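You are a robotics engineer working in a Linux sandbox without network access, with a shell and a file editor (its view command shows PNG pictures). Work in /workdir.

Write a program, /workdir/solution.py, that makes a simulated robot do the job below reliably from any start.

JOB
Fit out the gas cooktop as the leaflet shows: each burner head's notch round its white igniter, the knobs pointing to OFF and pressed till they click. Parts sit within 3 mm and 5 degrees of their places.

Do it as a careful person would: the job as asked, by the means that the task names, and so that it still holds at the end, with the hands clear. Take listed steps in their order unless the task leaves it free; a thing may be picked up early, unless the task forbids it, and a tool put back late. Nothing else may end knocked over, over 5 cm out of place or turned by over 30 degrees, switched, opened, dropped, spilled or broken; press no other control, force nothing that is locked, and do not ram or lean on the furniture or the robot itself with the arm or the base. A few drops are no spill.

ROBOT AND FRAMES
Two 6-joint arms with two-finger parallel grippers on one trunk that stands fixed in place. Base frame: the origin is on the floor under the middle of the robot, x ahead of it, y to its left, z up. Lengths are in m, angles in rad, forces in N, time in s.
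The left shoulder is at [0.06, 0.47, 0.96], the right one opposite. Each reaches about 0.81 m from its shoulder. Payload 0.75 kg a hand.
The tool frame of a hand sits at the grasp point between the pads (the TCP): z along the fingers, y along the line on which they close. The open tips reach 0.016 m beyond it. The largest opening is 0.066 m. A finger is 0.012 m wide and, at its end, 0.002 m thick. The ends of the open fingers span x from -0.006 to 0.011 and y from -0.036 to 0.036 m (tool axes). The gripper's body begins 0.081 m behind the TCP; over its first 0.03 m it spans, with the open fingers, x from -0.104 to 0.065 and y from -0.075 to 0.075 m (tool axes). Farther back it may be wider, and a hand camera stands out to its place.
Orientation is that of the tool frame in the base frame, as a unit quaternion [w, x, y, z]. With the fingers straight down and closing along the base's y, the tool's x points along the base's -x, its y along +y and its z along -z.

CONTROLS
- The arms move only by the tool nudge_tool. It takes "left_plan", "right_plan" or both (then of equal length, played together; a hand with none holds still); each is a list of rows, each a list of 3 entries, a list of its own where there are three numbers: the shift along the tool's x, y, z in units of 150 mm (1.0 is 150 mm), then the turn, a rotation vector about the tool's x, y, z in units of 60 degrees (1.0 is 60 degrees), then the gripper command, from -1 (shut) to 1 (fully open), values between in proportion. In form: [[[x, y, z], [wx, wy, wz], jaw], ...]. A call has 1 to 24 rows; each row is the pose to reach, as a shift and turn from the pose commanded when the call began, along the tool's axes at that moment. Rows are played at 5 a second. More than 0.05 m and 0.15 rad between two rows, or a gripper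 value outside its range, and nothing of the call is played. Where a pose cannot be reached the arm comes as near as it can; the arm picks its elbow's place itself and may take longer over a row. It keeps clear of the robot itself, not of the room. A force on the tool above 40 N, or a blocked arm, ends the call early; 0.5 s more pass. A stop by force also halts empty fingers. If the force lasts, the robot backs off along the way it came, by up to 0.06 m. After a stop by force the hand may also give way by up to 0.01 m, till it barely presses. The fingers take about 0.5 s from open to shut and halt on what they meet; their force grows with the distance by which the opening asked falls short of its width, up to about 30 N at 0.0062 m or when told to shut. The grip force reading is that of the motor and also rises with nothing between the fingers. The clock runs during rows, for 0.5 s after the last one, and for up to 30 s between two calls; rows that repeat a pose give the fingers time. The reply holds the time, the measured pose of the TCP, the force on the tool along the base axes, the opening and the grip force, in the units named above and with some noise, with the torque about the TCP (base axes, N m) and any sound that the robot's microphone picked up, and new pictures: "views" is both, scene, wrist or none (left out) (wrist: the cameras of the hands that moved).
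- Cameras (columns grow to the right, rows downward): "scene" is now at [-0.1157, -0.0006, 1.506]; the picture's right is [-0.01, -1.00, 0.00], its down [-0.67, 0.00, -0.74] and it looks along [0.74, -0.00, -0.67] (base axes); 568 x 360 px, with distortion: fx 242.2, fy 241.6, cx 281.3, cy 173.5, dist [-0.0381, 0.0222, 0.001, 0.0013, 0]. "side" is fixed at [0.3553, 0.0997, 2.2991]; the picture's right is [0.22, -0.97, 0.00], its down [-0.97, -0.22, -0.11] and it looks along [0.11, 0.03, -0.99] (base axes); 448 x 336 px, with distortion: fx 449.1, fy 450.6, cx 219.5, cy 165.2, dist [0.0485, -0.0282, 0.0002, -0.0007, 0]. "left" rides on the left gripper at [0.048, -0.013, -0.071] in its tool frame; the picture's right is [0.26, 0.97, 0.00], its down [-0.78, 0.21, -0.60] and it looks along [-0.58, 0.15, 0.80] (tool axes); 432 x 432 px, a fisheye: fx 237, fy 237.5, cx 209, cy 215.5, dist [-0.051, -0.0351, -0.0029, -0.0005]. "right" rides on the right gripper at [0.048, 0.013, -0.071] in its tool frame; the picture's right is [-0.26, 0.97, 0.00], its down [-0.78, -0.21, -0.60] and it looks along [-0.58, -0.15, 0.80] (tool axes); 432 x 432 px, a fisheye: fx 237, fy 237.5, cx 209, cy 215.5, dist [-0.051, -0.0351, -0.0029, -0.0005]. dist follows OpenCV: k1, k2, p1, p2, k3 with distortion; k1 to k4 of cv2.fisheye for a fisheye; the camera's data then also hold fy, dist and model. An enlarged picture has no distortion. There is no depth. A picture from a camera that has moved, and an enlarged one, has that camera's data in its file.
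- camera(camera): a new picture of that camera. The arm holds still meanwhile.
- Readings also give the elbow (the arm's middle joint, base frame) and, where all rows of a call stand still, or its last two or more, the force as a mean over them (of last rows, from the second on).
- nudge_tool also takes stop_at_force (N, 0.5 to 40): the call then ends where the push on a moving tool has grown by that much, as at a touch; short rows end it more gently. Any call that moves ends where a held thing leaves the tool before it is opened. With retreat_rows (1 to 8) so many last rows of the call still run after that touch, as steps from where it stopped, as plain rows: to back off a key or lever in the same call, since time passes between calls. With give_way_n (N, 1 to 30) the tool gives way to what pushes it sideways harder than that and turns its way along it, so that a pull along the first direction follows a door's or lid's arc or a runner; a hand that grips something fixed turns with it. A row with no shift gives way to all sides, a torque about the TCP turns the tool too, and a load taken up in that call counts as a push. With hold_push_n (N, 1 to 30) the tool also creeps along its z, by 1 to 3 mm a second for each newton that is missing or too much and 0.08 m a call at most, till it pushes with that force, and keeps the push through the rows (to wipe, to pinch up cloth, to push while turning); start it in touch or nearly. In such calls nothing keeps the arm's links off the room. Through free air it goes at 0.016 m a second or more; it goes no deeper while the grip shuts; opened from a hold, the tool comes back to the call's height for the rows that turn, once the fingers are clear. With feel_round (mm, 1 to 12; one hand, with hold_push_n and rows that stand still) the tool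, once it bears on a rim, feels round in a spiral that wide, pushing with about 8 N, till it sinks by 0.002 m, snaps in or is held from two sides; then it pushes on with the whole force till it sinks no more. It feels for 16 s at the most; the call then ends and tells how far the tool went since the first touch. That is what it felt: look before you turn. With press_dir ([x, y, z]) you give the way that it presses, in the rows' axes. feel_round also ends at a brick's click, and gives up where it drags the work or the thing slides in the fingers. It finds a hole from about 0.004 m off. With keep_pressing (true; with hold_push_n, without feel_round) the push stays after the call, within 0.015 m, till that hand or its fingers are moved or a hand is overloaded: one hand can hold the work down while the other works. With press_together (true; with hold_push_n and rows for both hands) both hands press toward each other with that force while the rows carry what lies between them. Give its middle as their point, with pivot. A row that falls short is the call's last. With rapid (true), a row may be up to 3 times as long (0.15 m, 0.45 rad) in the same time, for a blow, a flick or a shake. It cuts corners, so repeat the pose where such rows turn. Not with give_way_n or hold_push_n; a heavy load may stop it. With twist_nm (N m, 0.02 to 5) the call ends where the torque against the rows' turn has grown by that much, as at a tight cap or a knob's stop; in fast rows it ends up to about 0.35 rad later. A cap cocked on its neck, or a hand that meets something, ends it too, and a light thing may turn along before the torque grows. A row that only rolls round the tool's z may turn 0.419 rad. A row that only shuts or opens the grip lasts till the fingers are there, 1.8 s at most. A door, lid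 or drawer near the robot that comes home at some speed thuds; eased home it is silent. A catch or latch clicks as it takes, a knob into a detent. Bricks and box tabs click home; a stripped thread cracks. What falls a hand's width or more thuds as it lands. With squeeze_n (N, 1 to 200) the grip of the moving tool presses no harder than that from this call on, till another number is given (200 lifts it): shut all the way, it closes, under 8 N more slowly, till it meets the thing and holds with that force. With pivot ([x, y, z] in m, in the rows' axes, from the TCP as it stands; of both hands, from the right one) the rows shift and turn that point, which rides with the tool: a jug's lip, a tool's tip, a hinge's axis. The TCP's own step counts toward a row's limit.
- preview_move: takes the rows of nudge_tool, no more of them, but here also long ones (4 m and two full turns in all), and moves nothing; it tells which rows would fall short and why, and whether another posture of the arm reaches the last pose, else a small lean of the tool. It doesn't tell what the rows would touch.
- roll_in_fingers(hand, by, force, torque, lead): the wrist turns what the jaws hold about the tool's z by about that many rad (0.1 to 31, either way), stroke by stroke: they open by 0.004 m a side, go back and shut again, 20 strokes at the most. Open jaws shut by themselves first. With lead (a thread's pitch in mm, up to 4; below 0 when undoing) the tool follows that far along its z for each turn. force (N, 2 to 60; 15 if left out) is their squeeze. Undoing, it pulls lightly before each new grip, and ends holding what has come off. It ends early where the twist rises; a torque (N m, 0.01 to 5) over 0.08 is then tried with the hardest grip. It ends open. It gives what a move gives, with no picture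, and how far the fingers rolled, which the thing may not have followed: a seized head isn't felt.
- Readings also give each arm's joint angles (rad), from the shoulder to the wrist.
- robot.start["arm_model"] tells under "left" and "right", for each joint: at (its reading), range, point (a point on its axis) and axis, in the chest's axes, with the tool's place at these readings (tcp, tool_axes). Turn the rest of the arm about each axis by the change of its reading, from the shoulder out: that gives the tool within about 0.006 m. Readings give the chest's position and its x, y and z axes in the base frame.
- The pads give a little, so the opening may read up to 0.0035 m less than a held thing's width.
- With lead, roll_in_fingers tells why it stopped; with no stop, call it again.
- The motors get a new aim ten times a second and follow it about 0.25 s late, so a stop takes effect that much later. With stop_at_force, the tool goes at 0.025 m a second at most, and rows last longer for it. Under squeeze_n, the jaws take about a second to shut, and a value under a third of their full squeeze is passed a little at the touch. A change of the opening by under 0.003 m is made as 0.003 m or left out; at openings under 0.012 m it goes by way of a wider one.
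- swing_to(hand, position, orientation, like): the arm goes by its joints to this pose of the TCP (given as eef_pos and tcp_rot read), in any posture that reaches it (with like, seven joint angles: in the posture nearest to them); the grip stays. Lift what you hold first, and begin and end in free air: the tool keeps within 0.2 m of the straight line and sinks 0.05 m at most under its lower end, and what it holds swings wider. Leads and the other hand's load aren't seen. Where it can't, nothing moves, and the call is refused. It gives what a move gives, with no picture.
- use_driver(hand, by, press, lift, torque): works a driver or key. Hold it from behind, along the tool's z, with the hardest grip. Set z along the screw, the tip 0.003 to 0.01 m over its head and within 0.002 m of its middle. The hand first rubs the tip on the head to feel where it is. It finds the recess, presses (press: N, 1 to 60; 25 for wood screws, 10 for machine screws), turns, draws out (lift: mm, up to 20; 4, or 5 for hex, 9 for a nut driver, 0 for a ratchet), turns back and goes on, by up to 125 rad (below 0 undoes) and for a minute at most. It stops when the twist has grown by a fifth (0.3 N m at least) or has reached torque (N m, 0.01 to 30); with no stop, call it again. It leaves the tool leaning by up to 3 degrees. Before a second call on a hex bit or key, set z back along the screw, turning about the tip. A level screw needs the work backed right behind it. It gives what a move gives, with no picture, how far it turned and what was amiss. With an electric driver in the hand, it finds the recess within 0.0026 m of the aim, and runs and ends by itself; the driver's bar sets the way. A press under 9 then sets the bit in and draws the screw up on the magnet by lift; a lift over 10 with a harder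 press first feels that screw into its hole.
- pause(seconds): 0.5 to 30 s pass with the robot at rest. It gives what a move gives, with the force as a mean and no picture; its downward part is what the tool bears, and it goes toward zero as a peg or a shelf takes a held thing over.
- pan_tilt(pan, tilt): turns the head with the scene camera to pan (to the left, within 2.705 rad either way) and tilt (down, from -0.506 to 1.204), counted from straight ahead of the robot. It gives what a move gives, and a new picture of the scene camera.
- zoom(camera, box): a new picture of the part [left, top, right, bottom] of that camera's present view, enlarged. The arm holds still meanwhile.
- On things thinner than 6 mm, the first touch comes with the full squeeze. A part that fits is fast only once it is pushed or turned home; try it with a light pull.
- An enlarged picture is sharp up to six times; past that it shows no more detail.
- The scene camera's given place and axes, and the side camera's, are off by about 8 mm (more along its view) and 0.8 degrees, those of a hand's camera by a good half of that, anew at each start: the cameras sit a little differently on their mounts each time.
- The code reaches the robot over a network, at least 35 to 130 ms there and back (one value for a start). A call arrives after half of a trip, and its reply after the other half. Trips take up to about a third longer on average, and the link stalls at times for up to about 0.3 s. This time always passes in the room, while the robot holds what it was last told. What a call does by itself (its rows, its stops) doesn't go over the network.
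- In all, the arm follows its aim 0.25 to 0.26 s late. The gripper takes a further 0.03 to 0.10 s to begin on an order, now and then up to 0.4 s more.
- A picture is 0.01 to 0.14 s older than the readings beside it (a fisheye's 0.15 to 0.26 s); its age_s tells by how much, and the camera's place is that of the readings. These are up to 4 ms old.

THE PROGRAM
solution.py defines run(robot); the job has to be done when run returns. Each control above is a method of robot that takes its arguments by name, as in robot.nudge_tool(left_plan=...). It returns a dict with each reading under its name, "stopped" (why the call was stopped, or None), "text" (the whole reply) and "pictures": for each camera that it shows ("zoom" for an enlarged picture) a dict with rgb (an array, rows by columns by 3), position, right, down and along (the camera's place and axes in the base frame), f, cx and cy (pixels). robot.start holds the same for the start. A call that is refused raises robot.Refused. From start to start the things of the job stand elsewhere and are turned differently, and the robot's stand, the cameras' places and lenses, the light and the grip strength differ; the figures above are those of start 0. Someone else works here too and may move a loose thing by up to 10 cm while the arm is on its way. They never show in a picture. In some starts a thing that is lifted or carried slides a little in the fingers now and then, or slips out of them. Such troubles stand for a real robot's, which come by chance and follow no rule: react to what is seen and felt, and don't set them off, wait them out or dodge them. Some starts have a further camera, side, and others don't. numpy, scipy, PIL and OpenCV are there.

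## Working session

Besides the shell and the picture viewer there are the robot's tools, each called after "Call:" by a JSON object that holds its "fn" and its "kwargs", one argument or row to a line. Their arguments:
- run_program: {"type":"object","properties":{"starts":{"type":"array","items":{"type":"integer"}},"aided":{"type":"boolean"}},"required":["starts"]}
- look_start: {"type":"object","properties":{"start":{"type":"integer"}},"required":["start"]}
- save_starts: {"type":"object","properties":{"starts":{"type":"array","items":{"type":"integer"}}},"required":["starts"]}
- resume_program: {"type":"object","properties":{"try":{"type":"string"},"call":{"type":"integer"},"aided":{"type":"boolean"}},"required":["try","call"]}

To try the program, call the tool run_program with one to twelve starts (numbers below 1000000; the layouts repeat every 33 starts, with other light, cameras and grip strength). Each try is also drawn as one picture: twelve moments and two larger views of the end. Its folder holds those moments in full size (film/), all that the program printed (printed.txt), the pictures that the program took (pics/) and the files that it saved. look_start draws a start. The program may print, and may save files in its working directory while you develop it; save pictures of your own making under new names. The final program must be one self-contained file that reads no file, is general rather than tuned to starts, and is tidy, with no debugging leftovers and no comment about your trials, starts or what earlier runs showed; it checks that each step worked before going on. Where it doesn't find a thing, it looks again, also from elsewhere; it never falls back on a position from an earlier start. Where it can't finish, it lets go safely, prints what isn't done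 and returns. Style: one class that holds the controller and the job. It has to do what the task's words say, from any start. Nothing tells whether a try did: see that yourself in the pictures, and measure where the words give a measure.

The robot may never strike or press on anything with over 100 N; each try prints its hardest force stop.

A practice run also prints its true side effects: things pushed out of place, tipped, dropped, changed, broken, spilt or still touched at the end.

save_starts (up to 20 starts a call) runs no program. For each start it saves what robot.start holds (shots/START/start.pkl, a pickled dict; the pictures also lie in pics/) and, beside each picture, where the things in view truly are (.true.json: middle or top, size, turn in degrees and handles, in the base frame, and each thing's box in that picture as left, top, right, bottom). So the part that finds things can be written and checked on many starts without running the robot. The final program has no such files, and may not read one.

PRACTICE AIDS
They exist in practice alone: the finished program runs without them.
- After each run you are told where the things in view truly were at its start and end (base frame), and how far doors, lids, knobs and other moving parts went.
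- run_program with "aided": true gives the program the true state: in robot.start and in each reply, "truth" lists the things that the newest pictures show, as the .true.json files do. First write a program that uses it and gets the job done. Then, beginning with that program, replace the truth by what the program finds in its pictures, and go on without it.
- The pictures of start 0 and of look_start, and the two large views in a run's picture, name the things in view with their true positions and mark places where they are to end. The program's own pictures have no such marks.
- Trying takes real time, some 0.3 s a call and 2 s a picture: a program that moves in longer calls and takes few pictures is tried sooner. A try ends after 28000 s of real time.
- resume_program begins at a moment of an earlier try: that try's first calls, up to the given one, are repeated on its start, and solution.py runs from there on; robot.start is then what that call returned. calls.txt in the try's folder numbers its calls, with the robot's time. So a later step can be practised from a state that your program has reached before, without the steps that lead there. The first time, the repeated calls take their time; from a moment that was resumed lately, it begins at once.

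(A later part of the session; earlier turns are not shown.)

```bash
cd /workdir; cat src/c_parts.py src/d_move.py
```

```text
# ---------------------------------------------------------------- the things, in mm
# The cooktop's origin is the middle of its plate; x points away from the knobs, y toward the large burner.
# A part's origin is the middle of its foot; x points along a head's notch and a knob's white line.

TABLE = 0.74
PLATE = 46
BURNERS = {'large': (28, 118), 'small': (28, -118)}
STEMS = ((-99.8, 45), (-99.8, -45))
LEG = 77.9
CORNERS = [(1, 1), (-1, 1), (-1, -1), (1, -1)]


def cooktop_shape():
    sockets = [tube(5.8, 9.2, 0, 3.9, x + a * LEG, y + b * LEG) for x, y in BURNERS.values() for a, b in CORNERS]
    black = sockets + [tube(0, 10.9, 0, 4.3, x, y) for x, y in STEMS]
    solids = black + [box(115, 210, -PLATE, -4), box(134.8, 229.6, -4, -1.4), box(131, 226, -1.4, 0)]
    solids += [tube(0, 3, 0, 21.5, x, y) for x, y in STEMS]
    edges = [black_edges(solid, 20) for solid in black]
    rim = [(134.8 * a, 229.6 * b, -1.4) for a, b in CORNERS]
    edges += [line(rim[i - 1], rim[i], 16) for i in range(4)]
    for (x, y), radius in zip(BURNERS.values(), (29.5, 24.5)):
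        solids += [tube(0, 34, 0, 4, x, y), tube(11.7, radius, 0, 15.5, x, y), tube(0, 2, 0, 28.5, x + 5 - radius, y)]
    return Record(name='cooktop', solids=solids, outlined=black, edges=np.vstack(edges))


def underside(solids, room):
    """Points all over the lower faces of the solids, with so much room under those that bear nothing."""
    points = []
    for is_box, x, y, a, b, low, _ in solids / np.r_[1, np.full(6, MM)]:
        low = max(low - room, 0)
        if is_box:
            points += [(x + i, y + j, low) for i, j in grid(span(a, min(a, 8)), span(b, min(b, 8)))]
        else:
            for radius in np.linspace(b, a, int((b - a) / 8) + 1):
                points += list(circle(radius, low, x, y, 4 + int(radius))[:, :3] / MM)
    return (np.array(points) - [0, 0, np.min(points, 0)[2]]) * MM


def part_shape(name, solids, edges, face, holds, **more):
    """Face: points on its top. Mark: the edges that tell its turn. Period: the turn after which it is the same,
    0 if round. Pegs: the points that have to meet their holes. Depth: how far they sink in. Slack: how high
    it may seem to stand when it is in. Clear: the height at which it passes over its place. Reach: how far from
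    the shoulder that place may be."""
    shape = Record(name=name, solids=solids, outlined=solids, face=face[:, :3], mark=None, period=0.0, brass=False,
                   pegs=np.zeros((1, 3)), radius=max(np.hypot(s[1], s[2]) + s[4] for s in solids),
                   height=max(s[6] for s in solids), holds=np.array([h[0] for h in holds]),
                   effort=np.array([h[1] for h in holds]), sole=underside(solids, 4), bottom=underside(solids, 0),
                   weight=0.0, slack=0.003, reach=1.0, blur=0.002)
    vars(shape).update(more)
    shape.plain = np.vstack(edges)
    shape.edges = shape.plain if shape.mark is None else np.vstack([shape.plain, shape.mark])
    return shape


def pinch(point, orientation):
    """Tool pose that has the point between the pads, 5 mm from the tips."""
    return shift(*np.array(point) * MM) @ orientation @ shift(-0.003, 0, -0.011)


def disc_holds(lowest, avoid=()):
    """Holds across the diameter, with the tips no lower than that, each with a cost."""
    holds = []
    for azimuth in np.arange(0, 360, 15):
        if any(abs(wrap(azimuth + 90 - angle, 180)) < 25 for angle in avoid):
            continue
        for lean in np.array([-18, -9, 0, 9, 17, 24, 30, 35, 40, 45, 49]) * DEG:
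            z = lowest + 5 * (np.cos(lean) + abs(np.sin(lean)))
            holds.append((pinch((0, 0, z), aim(azimuth * DEG, lean)), 6 * lean ** 2 + 3 * max(0, -lean)))
    return holds


def ring_shape():
    solids = [tube(34.7, 56, 1.3, 3), tube(56.5, 59, 4, 8), tube(59, 61.5, 8, 12.6), tube(61.2, 64.2, 12.6, 14.2)]
    edges = [circle(64.2, z, count=64, shows=GLOSSY) for z in (12.6, 14.2)] + [circle(61.2, 14.2), circle(55.7, 3)]
    edges += [circle(34.7, z, shows=GLOSSY) for z in (1.3, 3)]
    holds = [(turn('z', azimuth * DEG) @ pinch((-60.3, 0, 10), aim(0, 27 * DEG, roll * DEG)), 0.0)
             for azimuth in np.arange(0, 360, 15) for roll in (-90, 90)]
    return part_shape('drip ring', solids, edges, circle(46, 3.5, count=12), holds, width=0.003, opening=0.022,
                      squeeze=30, depth=0.005, clear=0.028, reach=0.745)


def head_shape(size, radius):
    solids = [tube(14.4, radius, 17.3, 23.6), tube(0, radius, 10, 17.3), tube(0, 11, 0, 10)]
    edges = [circle(radius, 23.6), circle(14.4, 24), circle(14.4, 17.3), circle(7.8, 17.3, count=32),
             circle(radius, 17), circle(radius, 10, shows=GLOSSY)]
    notch = [(radius - 0.5, 4.1, 24), (radius - 8.2, 4.1, 24), (radius - 8.2, -4.1, 24), (radius - 0.5, -4.1, 24)]
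    return part_shape(size + ' burner head', solids, edges, circle(19, 24, count=12), disc_holds(12.5, [0]),
                      mark=np.vstack([line(a, b, 6) for a, b in zip(notch, notch[1:])]), period=2 * np.pi, brass=True,
                      pegs=np.array([(0, 0, 0), (radius - 5, 0, 10)]) * MM, width=2 * radius * MM,
                      opening=MAX_OPENING, squeeze=20, depth=0.0096, slack=0.0058, clear=0.013, reach=0.71)


def cap_shape(size, radius):
    solids = [tube(0, radius, 5.8, 12.6), tube(0, 13.5, 0, 5.8)]
    edges = [circle(radius, 5.8, count=64, shows=GLOSSY), circle(radius, 12.6, count=64)]
    return part_shape(size + ' burner cap', solids, edges, circle(radius - 6, 12, count=12), disc_holds(4.5),
                      width=2 * radius * MM, opening=MAX_OPENING, squeeze=14, depth=0.006, slack=0.0048,
                      clear=0.007, height=0.014, blur=0.025)


def grate_shape():
    frame = [box(82.2, 3.85, 37.4, 45.5, 0, side * LEG) for side in (1, -1)]
    frame += [box(3.85, 82.2, 37.4, 45.5, side * LEG, 0) for side in (1, -1)]
    prongs = [box(29.5, 3.07, 42.1, 51, side * 52.1, 0) for side in (1, -1)]
    prongs += [box(3.07, 29.5, 42.1, 51, 0, side * 52.1) for side in (1, -1)]
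    legs = [tube(0, 4.17, 0, 37.4, a * LEG, b * LEG) for a, b in CORNERS]
    edges = [black_edges(bar, 14) for bar in frame] + [black_edges(bar, 8) for bar in prongs]
    edges += [black_edges(leg, 8) for leg in legs] + [flanks(4.17, 0, 37.4, a * LEG, b * LEG) for a, b in CORNERS]
    face = np.array([(a * x, b * y, 44) for a, b in CORNERS for x, y in ((LEG, 40), (40, LEG), (50, 0), (0, 50))])
    holds = [(turn('z', quarter * np.pi / 2) @ pinch((-29, 0, 46), aim(0, lean * DEG)), (lean / 15 - 3) ** 2)
             for quarter in range(4) for lean in (9, 17, 24, 30, 35, 40, 45, 50)]
    return part_shape('grate', frame + prongs + legs, edges, face * MM, holds, period=np.pi / 2, radius=0.116,
                      pegs=np.array([(a * LEG, b * LEG, 0) for a, b in CORNERS]) * MM, width=0.006, opening=0.026,
                      squeeze=200, depth=0.0035, slack=0.0025, clear=0.004, weight=0.5, reach=0.66)


def bezel_shape():
    edges = [circle(23.45, 7.6), circle(11.5, 7.6)] + [circle(r, 0.2, count=20, shows=GLOSSY) for r in (11.5, 23.45)]
    return part_shape('bezel', [tube(11.5, 23.45, 0.2, 7.6)], edges, circle(17, 8, count=12), disc_holds(1.2),
                      width=0.047, opening=0.062, squeeze=14, depth=0.005, clear=0.030, blur=0.006)


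def knob_shape():
    edges = [circle(16.9, 23.4, shows=GLOSSY), circle(18, 0, shows=GLOSSY)]
    stripe = [(15, 1.75, 24.5), (1.7, 1.75, 24.5), (1.7, -1.75, 24.5), (15, -1.75, 24.5)]
    mark = np.vstack([line(a, b, count) for a, b, count in zip(stripe, stripe[1:], (10, 2, 10))])
    return part_shape('knob', [tube(0, 16.9, 0, 23.4), tube(0, 18, 0, 1)], edges, circle(10, 24, count=12),
                      disc_holds(9, [0]), mark=mark, period=2 * np.pi, width=0.035, opening=0.052, squeeze=200,
                      depth=0.0135, clear=0.018, height=0.025)


def frame_holds():
    return [(turn('z', quarter * np.pi / 2) @ pinch((-42, side * LEG, 42), aim(0, lean * DEG)), lean / 20)
            for quarter in range(4) for side in (1, -1) for lean in (17, 30, 40, 47)]


def handle_shape(holds, width, opening):
    """Holds by which something is drawn along without being lifted."""
    return Record(holds=np.array([h[0] for h in holds]), effort=np.array([h[1] for h in holds]), width=width,
                  opening=opening, clear=0.0, weight=0.0)


COOKTOP, RING, GRATE, BEZEL, KNOB = cooktop_shape(), ring_shape(), grate_shape(), bezel_shape(), knob_shape()
HEADS = {'large': head_shape('large', 29.7), 'small': head_shape('small', 24.7)}
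CAPS = {'large': cap_shape('large', 30), 'small': cap_shape('small', 25)}
STEM_HANDLE = handle_shape(disc_holds(9), 0.006, 0.026)
BURNER_HANDLE = handle_shape(disc_holds(6), 0.049, MAX_OPENING)
FRAME_HANDLE = handle_shape(frame_holds(), 0.008, 0.026)
LEAFLET = [box(60, 250, -PLATE, top, front + 60, 15) for front, top in ((165, 5), (190, 60), (220, 130), (255, 220))]

# The leaflet's steps: the part, and its place as x, y, z and turn on the cooktop.
STEPS = ([(RING, (*BURNERS[size], 0, 0)) for size in BURNERS]
         + [(HEADS[size], (*BURNERS[size], 6, 180)) for size in BURNERS]
         + [(CAPS[size], (*BURNERS[size], 24, 0)) for size in BURNERS]
         + [(GRATE, (*BURNERS[size], 0, 0)) for size in BURNERS]
         + [(BEZEL, (*stem, 0, 0)) for stem in STEMS] + [(KNOB, (*stem, 8, 0)) for stem in STEMS])

# A finger, from the line on which the tips meet: its pointed end and its root, as convex hulls.
FINGER = [np.array([(8, 0, 16), (-2, 0, 16), (8, 1.6, 16), (-2, 1.6, 16), (17, 21.5, -28), (-25, 6, -50),
                    (10, 3, -35), (-20, 30, -50)]) * MM,
          np.array([(16, 3, -30), (16, 32, -30), (22, 3, -40), (22, 32, -40), (20, 3, -60), (20, 45, -60),
                    (-35, 6, -66), (-35, 45, -66)]) * MM]


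def finger_tips(opening):
    return np.array([(0.003, side * opening / 2, 0.016) for side in (1, -1)])


def finger_points(opening):
    """Points all through the hulls of both fingers, in the tool frame."""
    share = np.linspace(0, 1, 6)[:, None, None, None]
    filled = [(hull[:, None] * share + hull * (1 - share)).reshape(-1, 3) for hull in FINGER]
    return [(points + [0, opening / 2, 0]) * [1, side, 1] for points in filled for side in (1, -1)]


def finger_edges(opening):
    edges = []
    for side in (1, -1):
        y = opening / 2 / MM - 0.1
        back, tip, far = (8, side * (y + 1.6), 15.8), (8, side * y, 15.8), (-1.9, side * y, 15.8)
        outline = np.vstack([line((15.1, side * (y + 17.6), -20), back, 20), line(tip, far, 12),
                             line(far, (-21.6, side * (y + 5.5), -40), 20)])
        outline[:, 6] = side
        edges.append(outline)
    return np.vstack(edges)


def hand_points(opening):
    """Points on the outside of the fingers, and on the gripper's body with its camera."""
    fingers = [(x, side * (opening / 2 / MM + y), z) for side in (1, -1)
               for z, xs, ys in ((16, (-2, 3, 8), (0, 1.6)), (6, (-5, 10), (0, 6)), (-10, (-11, 13), (2, 13)),
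                                 (-30, (-18, 18), (4, 30)), (-60, (-28, 22), (4, 45))) for x in xs for y in ys]
    body = [(x, y, z) for x in (-104, -60, -20, 20) for y in (-75, -40, 0, 40, 75) for z in (-81, -111)
            if x > -100 or abs(y) < 50]
    body += [(x, y, z) for x, z in ((40, -64), (66, -78)) for y in (-30, -10, 10, 30)]
    return np.array(fingers) * MM, np.array(body) * MM


class CooktopFitter:
    """Drives both arms by what the cameras show, and works through the leaflet's steps. A step that goes otherwise
    than planned raises RuntimeError; the job then looks at everything again and plans anew."""

    def __init__(self, robot):
        self.robot = robot
        self.troubles = (RuntimeError, ValueError, robot.Refused)
        self.reading = robot.start
        self.command = {hand: self.read_pose(hand) for hand in HANDS}
        self.target = dict(self.command)
        self.heading = {hand: np.zeros(6) for hand in HANDS}
        self.jaw = dict.fromkeys(HANDS, MAX_OPENING)
        self.parked = dict.fromkeys(HANDS, False)
        self.offsets = {hand: np.zeros(6) for hand in HANDS}
        self.mount = {}
        self.scene, self.scene_fix = None, np.eye(4)
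        self.hob = self.hob_home = None
        self.table = self.leaflet = None
        self.parts = [Record(shape=shape, place=flat(x * MM, y * MM, z * MM, yaw * DEG), pose=None, last=None,
                             fitted=False) for shape, (x, y, z, yaw) in STEPS]
        self.decoys, self.pushes = [], 0
        self.surveyed, self.reviewed = False, True
        self.held = None

    # ------------------------------------------------------------ readings and motion

    def call(self, control, **arguments):
        reply = getattr(self.robot, control)(**arguments)
        if 'left_eef_pos' in reply:
            self.reading = reply
        return reply

    def read_pose(self, hand):
        T = shift(*self.reading[hand + '_eef_pos'])
        T[:3, :3] = Rotation.from_quat(np.roll(self.reading[hand + '_tcp_rot'], -1)).as_matrix()
        return T

    def opening(self, hand):
        return self.reading[hand + '_opening']

    @staticmethod
    def rejoint(hand, T, offsets):
        """The pose that the tool takes when these angles are added to its joints."""
        q = inverse(hand, T)
        return forward(hand, q + offsets) @ inv(forward(hand, q)) @ T

    def tool(self, hand):
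        """Where the tool truly is."""
        return self.rejoint(hand, self.read_pose(hand), self.offsets[hand])

    def load_of(self, hand):
        return self.held.part.shape.weight if self.held and self.held.hand == hand else 0.0

    def order_for(self, hand, before, T, push):
        """The pose to command so that the tool goes on from one true pose to the next, against sag and friction,
        and pushes straight down there with the weight of so many kg."""
        start, q = inverse(hand, np.array([before, T]))
        self.heading[hand] = np.clip(self.heading[hand] + (q - start) / (0.06 * DEG), -1, 1)
        sag, friction = joint_lag(q, self.load_of(hand) - push)
        return forward(hand, np.clip(q + self.heading[hand] * friction - sag - self.offsets[hand], *JOINT_STOPS))

    def play(self, hand, poses, opening=None, push=0.0, **options):
        """Takes the tool through the poses, with rows between them where they lie far apart."""
        if opening is not None:
            self.jaw[hand] = opening
        self.parked[hand] = False
        rows = []
        for pose in poses:
            before, step = self.target[hand], gap(pose, self.target[hand])
            lifting = -np.diff(inverse(hand, np.array([before, pose]))[:, 1])[0] if self.load_of(hand) else 0.0
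            count = int(max(norm(step[:3]) / 0.04, norm(step[3:]) / 0.12, lifting / (1.2 * DEG))) + 1
            for share in np.arange(1, count + 1) / count:
                T = nudged(before, step * share)
                order = self.order_for(hand, self.target[hand], T, push)
                rows += self.bridge(rows[-1] if rows else self.command[hand], order)
                self.target[hand] = T
        jaw = float(np.clip(2 * self.jaw[hand] / MAX_OPENING - 1, -1, 1))
        for first in range(0, len(rows), 24):
            steps = [untwist(inv(self.command[hand]) @ row) for row in rows[first:first + 24]]
            plan = [[(s[:3] / 0.15).tolist(), (s[3:] / (60 * DEG)).tolist(), jaw] for s in steps]
            reply = self.call('nudge_tool', **{hand + '_plan': plan}, **options)
            self.command[hand] = rows[first + len(steps) - 1]
            if reply['stopped'] or 'reach' in reply['text'] or 'commanded pose is now' in reply['text']:
                self.command[hand], self.target[hand] = self.read_pose(hand), self.tool(hand)
                raise RuntimeError(reply['stopped'] or 'a pose was out of reach')
        return reply

    @staticmethod
    def bridge(before, pose):
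        """Rows from one commanded pose to the next, none of them too long."""
        step = gap(pose, before)
        count = int(max(norm(step[:3]) / 0.049, norm(step[3:]) / 0.147)) + 1
        return [nudged(before, step * (i + 1) / count) for i in range(count)]

    def set_jaw(self, hand, opening, **options):
        self.play(hand, [self.target[hand]] * 2, opening, **options)

    def relax(self, hand):
        """Takes back whatever the tool presses with, and leaves it where it is."""
        self.target[hand], self.heading[hand] = self.tool(hand), np.zeros(6)
        self.play(hand, [self.target[hand]] * 2)

    def glide(self, hand, way, step=0.005, **options):
        """Moves the tool by a shift in the base axes, in short rows."""
        shares = np.linspace(0, 1, int(norm(way) / step) + 2)[1:]
        return self.play(hand, list(shift(*np.outer(way, shares)) @ self.target[hand]), **options)

    def rise(self, hand, height):
        """Straight up by so much, and back toward the shoulder as far as the reach demands."""
        self.glide(hand, gap(within_reach(hand, shift(z=height) @ self.target[hand]), self.target[hand])[:3], 0.012)

    def travel(self, hand, T, opening=None):
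        """Takes the empty hand to T by its joints, high enough to pass over everything."""
        ends = inverse(hand, np.array([self.target[hand], T]))
        heights, points = self.height_map(margin=0.012), np.vstack(hand_points(MAX_OPENING))
        count = int(np.abs(ends[1] - ends[0]).max() / 0.12) + 2
        line_of = np.linspace(0, 1, count + 1)[:, None]
        for lift in np.arange(0, 0.4, 0.025):
            raised = ends - [0, lift, 0, 0, 0, 0]
            path = forward(hand, raised[0] + (raised[1] - raised[0]) * line_of)
            if self.clearance(heights, path, points).min() > 0.025:
                break
        self.play(hand, ([path[0]] if lift else []) + list(path) + [T] * 3, opening)

    def park(self, hand):
        if not self.parked[hand]:
            self.travel(hand, self.parking_pose(hand))
            self.parked[hand] = True

    @staticmethod
    def parking_pose(hand):
        return shift(*SHOULDER[hand]) @ turn('z', 0.5 if hand == 'left' else 0.08) @ shift(0.27, 0, 0.09) @ DOWN

    def swing_home(self, hand):
        """Parks the arm from free air by an absolute move, after which its commanded pose is known for certain."""
        T, mirror = self.parking_pose(hand), -1 if hand == 'left' else 1
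        q = inverse(hand, T)
        reply = self.call('swing_to', hand=hand, position=T[:3, 3].tolist(),
                          orientation=np.roll(Rotation.from_matrix(T[:3, :3]).as_quat(), 1).tolist(),
                          like=[mirror * q[0], q[1], 0.0, q[2], mirror * q[3], q[4], mirror * q[5]])
        self.command[hand] = self.read_pose(hand) if reply['stopped'] else T
        self.target[hand] = self.tool(hand)
        self.parked[hand] = not reply['stopped']

    def miss(self, hand, T, points):
        """How far these points of the tool frame are from where they would be at pose T."""
        return apply(self.tool(hand), points) - apply(T, points)

    def settle(self, hand, T, points, tolerance, headroom=0.01):
        """Comes down onto T from so far above. The joints stick, so each gets a run-up from the same side
        every time, which makes the error repeat; it is taken off the next approach."""
        goal = T
        for attempt in range(10):
            way = shift(z=np.linspace(headroom, 0, int(headroom / 0.005) + 2)) @ goal
            above, q = inverse(hand, way[[0, -1]])
            side = np.where(np.abs(above - q) > 0.2 * DEG, np.sign(above - q), [1, -1, -1, 1, 1, 1])
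            self.play(hand, [way[0], self.rejoint(hand, way[0], side * 0.5 * DEG), *way])
            error = self.miss(hand, T, points)
            sideways = norm(error[:, :2], axis=1).max()
            if sideways < tolerance * (1 + 0.12 * attempt) and np.abs(error[:, 2]).max() < 0.0025 + tolerance:
                break
            change = gap(T, self.tool(hand)) * (0.8 if sideways > 0.003 else 1 / (2 + attempt / 2))
            change[2] = np.clip(change[2], -0.003, 0.008)
            goal = nudged(goal, change)
```

```bash
cd /workdir; cat src/e_see.py
```

```text
    # ------------------------------------------------------------ the model of the table

    def plate_level(self):
        return TABLE + PLATE * MM if self.hob is None else self.hob[2, 3]

    def pose_of(self, part):
        return self.hob @ part.pose if part.fitted else part.pose

    def obstacles(self, without=None):
        return [(COOKTOP.solids, self.hob)] + [
            (part.shape.solids, self.pose_of(part)) for part in self.parts
            if part is not without and part.pose is not None and not (self.held and part is self.held.part)]

    def height_map(self, margin, without=None, leaflet=True, more=()):
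        """Top of whatever stands within the margin of each 2 mm cell; x from 0 to 1.1 m, y from -0.7 to 1.1 m."""
        heights = np.full((900, 550), self.hob[2, 3] - PLATE * MM, np.float32)
        heights[:, :90] = 0.84
        outlines = []
        for solids, T in self.obstacles(without) + [(LEAFLET, self.leaflet)] * leaflet + list(more):
            for is_box, x, y, a, b, _, high in solids:
                outline = np.array([(a * i, b * j, 0) for i, j in CORNERS]) if is_box else circle(b / MM, 0)[:, :3]
                loops = [outline] + ([outline * a / b] if a and not is_box else [])
                outlines.append((T[2, 3] + high, [apply(T, loop + [x, y, 0])[:, :2] for loop in loops]))
        for top, loops in sorted(outlines, key=lambda item: item[0]):
            cv2.fillPoly(heights, [((loop + [0, 0.7]) * 8000).astype(np.int32) for loop in loops], float(top), shift=4)
        size = 2 * int(margin / 0.002) + 1
        return cv2.dilate(heights, cv2.getStructuringElement(cv2.MORPH_ELLIPSE, (size, size)))

    @staticmethod
    def clearance(heights, poses, points):
        """Least height of the points over the map, for each pose."""
        P = apply(poses, points)
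        return (P[..., 2] - sample(heights, (P[..., :2] + [0, 0.7]) * 500)).min(-1)

    def resting_poses(self, part, around):
        """The poses in which a part would come to rest within 0.1 m of a pose, on whatever lies there."""
        shape, heights, poses = part.shape, self.height_map(0, part, False), []
        near = grid(span(0.102, 0.003), span(0.102, 0.003), span(12, 4) * DEG if shape is GRATE else [0.0])
        for x, y, yaw in (chunk.T for chunk in np.array_split(near, len(near) // 60 + 1)):
            T = shift(around[0, 3] + x, around[1, 3] + y)[:, None] @ TILTS @ turn('z', yaw_of(around) + yaw)[:, None]
            T[..., 2, 3] = -self.clearance(heights, T, shape.bottom[::len(shape.bottom) // 120 + 1])
            poses.append(T[np.arange(len(T)), np.argmin(T[..., 2, 3] + 0.004 * (1 - T[..., 2, 2]), axis=1)])
        return np.vstack(poses)

    # ------------------------------------------------------------ the head camera

    def scene_view(self):
        """The whole table as one sharp picture, put together from four enlarged ones."""
        if self.scene is None:
            self.scene = self.call('pan_tilt', pan=0.23, tilt=0.8)['pictures']['scene']
        whole = make_view(self.scene, camera_pose(self.scene))
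        corners = project(whole, grid([0.2, 0.92], [-0.52, 0.9], [TABLE]))
        low, high = np.maximum(corners.min(0), 0), np.minimum(corners.max(0), np.array(whole.valid.shape[::-1]) - 1)
        scale = 700 / self.scene['f']
        centre, size = (whole.centre - low) * scale, ((high - low) * scale).astype(int)
        mosaic = np.zeros((size[1], size[0], 3), np.uint8)
        for corner in grid([0, 0.48], [0, 0.48]):
            box_pixels = np.r_[low + corner * (high - low), low + (corner + 0.52) * (high - low)]
            tile = self.call('zoom', camera='scene', box=box_pixels.round().astype(int).tolist())['pictures']['zoom']
            ratio = 700 / tile['f']
            warp = np.c_[np.eye(2) * ratio, centre - ratio * np.array([tile['cx'], tile['cy']])]
            cv2.warpAffine(np.asarray(tile['rgb'], np.uint8), warp, tuple(size.tolist()), mosaic, cv2.INTER_LINEAR,
                           cv2.BORDER_TRANSPARENT)
        view = make_view(dict(rgb=mosaic, f=700, cx=centre[0], cy=centre[1]), camera_pose(tile))
        table = project(view, grid(np.linspace(0.36, 0.8, 40), np.linspace(-0.35, 0.7, 80), [TABLE]))
        light = view.log.mean(2)
        view.blue -= np.percentile(sample(view.blue, table), 35)
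        view.brass, view.grey = view.blue < -0.12, (view.blue > 0.14) | (light < np.median(sample(light, table)) - 0.5)
        return view

    def hob_edges(self, view, T):
        """What shows of the cooktop at pose T, with the parts on it and in the hand in the way.
        To a hand's camera, a fitted bezel stands in for the boss that it surrounds."""
        others = [(solids, T @ inv(self.hob) @ pose) for solids, pose in self.obstacles()[1:]
                  if pose[2, 3] > self.hob[2, 3] - 0.01] + getattr(view, 'in_hand', [])
        edges = visible_edges(view, COOKTOP, T, others)
        for part in self.parts:
            if part.fitted and part.shape is BEZEL and view.fisheye:
                place = shift(*part.place[:3, 3])
                rims = visible_edges(view, BEZEL, T @ place, [item for item in others if item[0] is not BEZEL.solids])
                rims[:, :3] += place[:3, 3]
                edges = np.vstack([edges[norm(edges[:, :2] - place[:2, 3], axis=1) > 0.012], rims])
        return edges

    def hob_guesses(self, view):
        """Poses in which to look for the cooktop: where it was, then wherever a plate of its size shows."""
        level = self.plate_level()
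        if self.hob is not None:
            yield [self.hob]
        places = grid(np.arange(0.38, 0.8, 0.008), np.arange(-0.15, 0.45, 0.008), np.arange(0, 180, 3) * DEG)
        rim = np.array([(x * a, y * b, 0) for x, y in ((120, 215), (120, 100), (120, 0), (0, 215)) for a, b in CORNERS])
        inner, outer = rim * MM, (rim + 45 * np.sign(rim) * (np.abs(rim) > 110)) * MM
        steel = np.clip(view.blue / 0.25, 0, 1)
        scores = np.concatenate([
            (sample(steel, project(view, apply(T, inner))) - sample(steel, project(view, apply(T, outer)))).mean(1)
            for T in (flat(c[:, 0], c[:, 1], level, c[:, 2]) for c in np.array_split(places, 40))])
        near = grid(span(0.036, 0.003), span(0.027, 0.003), span(6, 1) * DEG)
        for _ in range(8):
            x, y, yaw = place = places[np.argmax(scores)]
            scores[(np.abs(places - place) < [0.035, 0.028, 7 * DEG]).all(1)] = -1
            sides = [flat(x + near[:, 0], y + near[:, 1], level, yaw + side + near[:, 2]) for side in (0, np.pi)]
            yield [poses[i] for poses in sides for i in
                   np.argsort(-sweep(view, self.hob_edges(view, poses[len(poses) // 2]), poses, 0.002))[:2]]

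    def find_hob(self, view):
        """The cooktop's pose in the head camera's view."""
        fits, spread = [], [0.02] * 3 + [0.03] * 3 if self.hob is None else [0.02, 0.02, 0.002, 0.004, 0.004, 0.03]
        for guesses in self.hob_guesses(view):
            fits += [track(view, lambda T: self.hob_edges(view, T), T, T, spread, (4, 4, 3, 2, 2, 2)) for T in guesses]
            best = max(fits, key=lambda fit: fit.count)
            if best.support > 0.8:
                break
        if best.support < 0.5:
            raise RuntimeError('the cooktop is not to be seen')
        return best.pose

    @staticmethod
    def peaks(view, shape, poses, count):
        """The few poses, well apart, in which the shape's colour and edges suit the view best; each with its score."""
        poses = poses[sample(view.valid, project(view, poses[:, :3, 3])) > 0]
        poses = poses[colour_share(view, shape, poses) > 0.65]
        if not len(poses):
            return []
        edges = visible_edges(view, shape, flat(*poses[:, :3, 3].mean(0), yaw_of(poses[0])), edges=shape.plain)
        scores, found = sweep(view, edges, poses, 0.002), []
        for _ in range(count):
            found.append((scores.max(), poses[np.argmax(scores)]))
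            scores[norm(poses[:, :2, 3] - found[-1][1][:2, 3], axis=1) < 0.015] = -1
        return found

    def table_peaks(self, view, shape, tiles):
        """Peaks for a shape that stands upright on the table, in square tiles round the given points."""
        level, found = self.hob[2, 3] - PLATE * MM, []
        heights = cv2.erode(self.height_map(0), np.ones((7, 7), np.uint8))
        step, yaws = (0.003, np.arange(0, 90, 3) * DEG) if shape is GRATE else (0.002, [0.0])
        for x, y in tiles:
            places = grid(x + span(0.06, step), y + span(0.06, step), yaws)
            places = places[sample(heights, (places[:, :2] + [0, 0.7]) * 500) < level + 0.03]
            places = places[np.min([distance_of(hand, places) for hand in HANDS], 0) < 0.76 + shape.radius]
            found += self.peaks(view, shape, flat(places[:, 0], places[:, 1], level, places[:, 2]), 3)
        return found

    @staticmethod
    def fit_at(view, shape, T, others):
        """Fit of a shape that rests at about T, with a score; None if it would be mostly hidden there."""
        if len(visible_edges(view, shape, T, others)) <= 0.5 * len(visible_edges(view, shape, T)):
            return None
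        spread = [0.005, 0.005] + ([0.002, 0.05, 0.05] if tilt_of(T) > DEG else [0.0005, 0.002, 0.002]) + [0.1]
        for reaches in ((6, 4, 3) if view.fisheye else (3, 2), (2, 2)):
            T = best_turn(view, shape, T)
            fit = track(view, lambda T: visible_edges(view, shape, T, others), T, T, spread, reaches)
            T = fit.pose
        fit.shape = shape
        fit.score = fit.support + 0.5 * sweep(view, visible_edges(view, shape, T, others), T[None], 0.002)[0]
        return fit

    def candidates(self, view, shape, peaks):
        """Fits at the best of the peaks. Those count less where a hand's camera has looked in vain."""
        fits, others = [], self.obstacles()
        for score, T in sorted(peaks, key=lambda peak: -peak[0]):
            if score < 0.15 or len(fits) == (7 if view.fisheye else 30):
                break
            if all(norm(T[:2, 3] - fit.pose[:2, 3]) > 0.012 for fit in fits):
                fits += filter(None, [self.fit_at(view, shape, T, others)])
        decoys = [spot for name, spot in self.decoys if name == shape.name]
        for fit in fits:
            fit.score -= 0.2 * sum(norm(fit.pose[:2, 3] - spot) < 0.012 for spot in decoys)
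        return fits

    def assign(self, fits, parts):
        """Shares out the free spots that the fits lie on among the parts, so that they score best in all;
        a spot counts more for a part that was last near it."""
        spots = [part.pose[:2, 3] for part in self.parts if part.pose is not None and not part.fitted]
        taken, scores, best = len(spots), np.zeros((len(parts), len(self.parts) + len(fits))), {}
        for fit in sorted((fit for fit in fits if fit.score > 0.8), key=lambda fit: -fit.score):
            spots.append(fit.pose[:2, 3])
            spot = np.argmax(norm(np.array(spots) - spots[-1], axis=1) < 0.03)
            for index, part in enumerate(parts):
                score = fit.score - (0 if part.last is None else min(norm(fit.pose[:2, 3] - part.last[:2, 3]), 0.3))
                if part.shape is fit.shape and spot >= taken and score > scores[index, spot]:
                    scores[index, spot], best[index, spot] = score, fit.pose
        for index, spot in zip(*linear_sum_assignment(-scores)):
            parts[index].pose = best.get((index, spot))

    def survey(self):
        """Finds the cooktop and all loose parts with the head camera, the arms out of the way."""
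        view = self.scene_view()
        view.pose = self.scene_fix @ view.pose
        seen, level = self.find_hob(view), self.plate_level()
        self.hob = flat(*seen[:2, 3], level, yaw_of(seen))
        self.scene_fix, view.pose = self.hob @ inv(seen) @ np.array([self.scene_fix, view.pose])
        if self.leaflet is None:
            self.leaflet = flat(*self.hob[:3, 3], 0)
        for part in self.parts:
            if part.pose is not None and not part.fitted and part.pose[2, 3] < level - (PLATE - 3) * MM:
                fit = self.fit_at(view, part.shape, part.pose, self.obstacles(part))
                if fit and fit.score < 0.7:
                    part.pose, part.last = None, part.pose
        missing, fits = [part for part in self.parts if part.pose is None], []
        tiles = grid(np.arange(0.26, 0.9, 0.12), np.arange(-0.44, 0.9, 0.12))
        for shape in {part.shape.name: part.shape for part in missing}.values():
            fits += self.candidates(view, shape, self.table_peaks(view, shape, tiles))
        self.assign(fits, missing)
        self.pair_up()

    def pair_up(self):
        """Of two like parts, the one farther left is for the place farther left."""
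        for a, b in zip(self.parts[::2], self.parts[1::2]):
            if a.shape is b.shape and not (a.fitted or b.fitted or a.pose is None or b.pose is None):
                if (a.pose[1, 3] > b.pose[1, 3]) != (self.hob[0, 0] > 0):
                    a.pose, b.pose = b.pose, a.pose

    # ------------------------------------------------------------ the hand cameras

    def hand_view(self, hand, picture=None, reading=None):
        """The hand camera's view, with the fingers blanked out."""
        picture = picture or self.call('camera', camera=hand)['pictures'][hand]
        tool = self.rejoint(hand, self.read_pose(hand) if reading is None else reading, self.offsets[hand])
        view = make_view(picture, tool @ self.mount[hand])
        view.tool, view.in_hand = tool, []
        fingers = np.zeros_like(view.valid)
        for points in finger_points(self.opening(hand)):
            cv2.fillConvexPoly(fingers, cv2.convexHull(project(view, apply(tool, points)).astype(np.int32)), 1)
        view.valid &= 1 - cv2.dilate(fingers, np.ones((7, 7), np.uint8))
        return view

    def find_mount(self, hand, shots):
        """Place of the camera on the gripper, from the outline of the open fingers."""
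        picture, reading = shots[0]
        view = make_view(dict(picture, rgb=np.mean([shot[0]['rgb'] for shot in shots], 0)),
                         inv(reading) @ camera_pose(picture))
        edges, poses = finger_edges(self.opening(hand)), shift(*grid(*[span(0.0165, 0.0015)] * 3).T)
        normals = image_normals(view, edges[:, :3], edges[:, 3:6])[1] * 3 * edges[:, 6:]
        pixels, grey = project(view, apply(poses, edges[:, :3])), view.log.mean(2)
        contrast = np.clip(sample(grey, pixels + normals) - sample(grey, pixels - normals), -0.7, 0.7).mean(1)
        fit = track(view, lambda T: edges, poses[np.argmax(contrast)], np.eye(4), [0.01] * 6)
        self.mount[hand] = inv(fit.pose) @ view.pose if fit.support > 0.6 else view.pose

    def spot_hob(self, view):
        """The cooktop in the view of a hand camera whose direction is not yet known well."""
        angles = grid(span(8.4, 0.6), span(8.4, 0.6), span(9, 1.5)) * DEG
        turns = np.tile(np.eye(4), (len(angles), 1, 1))
        turns[:, :3, :3] = Rotation.from_rotvec(angles).as_matrix()
        poses = view.pose @ turns @ inv(view.pose) @ self.hob
        scores = sweep(view, self.hob_edges(view, self.hob), poses, 0.002)
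        return max((track(view, lambda T: self.hob_edges(view, T), poses[i], poses[i], [0.02] * 3 + [0.1] * 3,
                          (8, 6, 6, 4, 3, 2, 2)) for i in np.argsort(-scores)[:3]), key=lambda fit: fit.count)

    def calibrate(self):
        """The joint readings are off by fixed angles. Finds them from views of the cooktop in several postures.
        The table is then known to reach as far as the things on it."""
        sightings = []
        for hand in HANDS:
            azimuth, distance = azimuth_of(hand, self.hob[:3, 3]), distance_of(hand, self.hob[:3, 3])
            shots = []
            for aside, back, z, lean, yaw, roll in ((-0.1, 0.0, 0.93, -0.1, 0, -1.1), (-0.2, 0.08, 0.91, 0.25, 0.45, 0),
                                                    (0, 0.2, 0.89, 0.5, 0, 0.2), (0.2, 0.1, 0.91, 0.25, -0.45, 0),
                                                    (0.08, 0.02, 0.93, 0, 0, 1.1)):
                backs, leans = grid(np.arange(-0.1, 0.45, 0.01), np.arange(-0.2, 0.7, 0.05)).T
                poses = flat(*SHOULDER[hand][:2], z, azimuth + aside) @ shift(distance - backs) @ aim(yaw, leans, roll)
                cost = np.abs(backs - back) + 0.3 * np.abs(leans - lean) + (joint_room(inverse(hand, poses)) < 0.1)
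                self.travel(hand, poses[np.argmin(cost)])
                shots.append((self.call('camera', camera=hand)['pictures'][hand], self.read_pose(hand)))
            self.park(hand)
            self.find_mount(hand, shots)
            for picture, reading in shots:
                view = self.hand_view(hand, picture, reading)
                fit = self.spot_hob(view)
                if fit.support > 0.7 and fit.count > 50:
                    spread = inv(fit.weight) + np.diag(np.square([0.0007] * 3 + [0.002] * 3))
                    sightings.append((HANDS.index(hand), reading, inv(reading) @ fit.pose, np.linalg.cholesky(spread)))

        def residuals(x):
            hob, offsets = self.hob @ flat(*x[:4]), x[4:].reshape(2, 6)
            misses = [np.linalg.solve(spread, untwist(inv(self.rejoint(HANDS[i], reading, offsets[i]) @ seen) @ hob))
                      for i, reading, seen, spread in sightings]
            return np.r_[np.ravel(misses), x / ([0.02, 0.02, 0.01, 0.05] + [0.02, 0.01, 0.01, 0.08, 0.02, 0.08] * 2)]

        if min(sum(s[0] == i for s in sightings) for i in (0, 1)) < 2:
            raise RuntimeError('a hand camera does not show the cooktop')
        x = least_squares(residuals, np.zeros(16), loss='soft_l1', x_scale=0.01).x
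        self.offsets = dict(zip(HANDS, x[4:].reshape(2, 6)))
        change = self.hob @ flat(*x[:4]) @ inv(self.hob)
        self.hob, self.scene_fix, self.leaflet = change @ self.hob, change @ self.scene_fix, change @ self.leaflet
        self.hob_home = self.hob
        for part in self.parts:
            if part.pose is not None:
                part.pose = change @ part.pose
        standing = [apply(part.pose, part.shape.sole) for part in self.parts if part.pose is not None]
        self.table = Delaunay(np.vstack(standing + [apply(self.hob, COOKTOP.edges[:, :3])])[:, :2])

    def locate_hob(self, view):
        """The cooktop's pose as this view shows it; if too little of it is in sight, the pose known so far."""
        in_sight = len(self.hob_edges(view, self.hob))
        if in_sight < 30:
            return self.hob
        spread = [0.004, 0.004, 0.002, 0.004, 0.004, 0.015]
        fit = track(view, lambda T: self.hob_edges(view, T), self.hob, self.hob, spread)
        if fit.support < 0.75:
            near = grid(span(0.021, 0.0015), span(0.021, 0.0015), span(4.5, 0.75) * DEG)
            poses = self.hob @ flat(near[:, 0], near[:, 1], 0, near[:, 2])
            T = poses[np.argmax(sweep(view, self.hob_edges(view, self.hob), poses, 0.0015))]
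            moved = track(view, lambda T: self.hob_edges(view, T), T, T, spread)
            if moved.support > fit.support and moved.count > max(fit.count, 40):
                fit = moved
        if fit.support < 0.5 and in_sight < 60:
            return self.hob
        if fit.support < 0.5:
            raise RuntimeError('the cooktop is not where it was')
        self.hob = flat(*fit.pose[:2, 3], self.hob[2, 3], yaw_of(fit.pose))
        return fit.pose

    def locate_part(self, view, part, expected, wide, askew=False):
        """Fit of a part that rests within so far of the expected pose; askew, it may also be propped up there."""
        shape = part.shape
        others = [(solids, T) for solids, T in self.obstacles(part) if norm(T[:2, 3] - expected[:2, 3]) < 0.3]
        level, free = [0.01, 0.01, 0.001, 0.004, 0.004, 0.1], [0.01, 0.01, 0.003, 0.1, 0.1, 0.1]

        def fit_from(start, spread):
            T = start
            if shape.mark is not None:
                T = track(view, lambda T: visible_edges(view, shape, T, others, shape.plain), T, T, spread, (5, 3)).pose
                T = best_turn(view, shape, T)
            fit = track(view, lambda T: visible_edges(view, shape, T, others), T,
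                        start @ turn('z', yaw_of(inv(start) @ T)), spread, (5, 4, 3, 2, 2, 2), blur=shape.blur)
            fit.support *= colour_share(view, shape, fit.pose) > 0.5
            return fit

        def lowest(T):
            return T[2, 3] - shape.radius * np.sin(tilt_of(T))

        near = grid(span(wide, 0.0015), span(wide, 0.0015), span(6, 1.5) * DEG if shape is GRATE else [0.0])
        poses = expected @ flat(near[:, 0], near[:, 1], 0, near[:, 2])
        best = poses[np.argmax(sweep(view, visible_edges(view, shape, expected, others, shape.plain), poses, 0.002))]
        fits = [fit_from(expected, level), fit_from(best, level)]
        enough = max(fit.support for fit in fits) + 0.03 + 3 * shape.blur
        if askew:
            around = turn('z', np.arange(6) * np.pi / 3)
            propped = around @ shift(-0.002, 0, 0.003) @ turn('y', -0.003 / shape.radius) @ inv(around)
            for start in (expected, best, best @ shift(z=shape.depth), *expected @ propped):
                fit = fit_from(start, free)
                if fit.support > enough and (self.held or lowest(fit.pose) > lowest(expected) - 0.004):
                    fits.append(fit)
        return max(fits, key=lambda fit: fit.support)

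    def look_down(self, point, distance):
        """Points the nearer hand at a point, from at least so far; tells which hand that is."""
        hand = min(HANDS, key=lambda hand: distance_of(hand, point))
        leans, backs = grid(np.arange(0, 55, 5) * DEG, distance + np.arange(0, 0.1, 0.02)).T
        poses = within_reach(hand, shift(*point) @ aim(azimuth_of(hand, point), leans) @ shift(z=-backs))
        close = self.clearance(self.height_map(0.012), poses, np.vstack(hand_points(MAX_OPENING))) < 0.02
        costs = close + backs + 0.01 * leans - np.minimum(joint_room(inverse(hand, poses)), 0.1)
        self.park(HANDS[hand == 'left'])
        self.travel(hand, poses[np.argmin(costs)], MAX_OPENING)
        return hand

    def look_for(self, part):
        """Looks for a part with a hand's camera: where it was last, then on the cooktop and round it."""
        stations = np.array([(0, 120), (0, -120), (90, 320), (90, -320), *grid([-170], [270, 90, -90, -270])])
        for around in [part.last] * (part.last is not None) + list(self.leaflet @ shift(*stations.T * MM)):
            view = self.hand_view(self.look_down(np.r_[around[:2, 3], self.hob[2, 3]], 0.13))
            peaks = self.table_peaks(view, part.shape, around[:2, 3] + 0.06 * np.array(CORNERS))
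            peaks += self.peaks(view, part.shape, self.resting_poses(part, around), 7)
            peaks += [(1.0, T) for _, T in self.peaks(view, part.shape, self.goal_poses(part), 1)]
            self.assign(self.candidates(view, part.shape, peaks), [part])
            if part.pose is not None:
                return
        raise RuntimeError(f'the {part.shape.name} is not to be seen')

    def doubt(self, part):
        """Gives up the pose that a part was thought to have."""
        self.decoys.append((part.shape.name, part.pose[:2, 3]))
        part.pose, part.last = None, part.pose

    def locate_held(self, view):
        """Fit of the part in the fingers; it may have slid on the pads or swung about the line on which they close."""
        shape, grip = self.held.part.shape, self.held.grip
        expected = view.tool @ grip
        others = [(solids, T) for solids, T in self.obstacles() if norm(T[:2, 3] - expected[:2, 3]) < 0.2]

        def fit_from(T, reaches):
            return track(view, lambda T: visible_edges(view, shape, T, others), T, T,
                         [0.0015, 0.0007, 0.001, 0.01, 0.02, 0.02], reaches, grip[:3, :3], shape.blur)

        slides = grid(span(24, 3) * DEG, span(0.008, 0.002), span(0.008, 0.002))
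        pad = view.tool @ shift(0.003, 0, 0.011)
        poses = pad @ shift(slides[:, 1], 0, slides[:, 2]) @ turn('y', slides[:, 0]) @ inv(pad) @ expected
        scores = sweep(view, visible_edges(view, shape, expected), poses, 0.0015) - 0.1 * np.abs(slides[:, 0])
        fit, moved = fit_from(expected, (4, 3, 3, 2, 2)), [fit_from(expected, (8, 6, 4, 3, 2, 2))]
        for _ in range(6 if fit.support < 0.6 else 1):
            best = np.argmax(scores)
            scores[(np.abs(slides - slides[best]) < [7 * DEG, 0.003, 0.003]).all(1)] = -1
            moved.append(fit_from(poses[best], (6, 4, 3, 2, 2)))
        fit = max([fit] + moved, key=lambda other: other.support + 0.1 * (other is fit))
        if fit.support >= SEEN:
            self.held.grip = inv(view.tool) @ fit.pose
        view.in_hand = [(shape.solids, view.tool @ self.held.grip)]
        return fit
```

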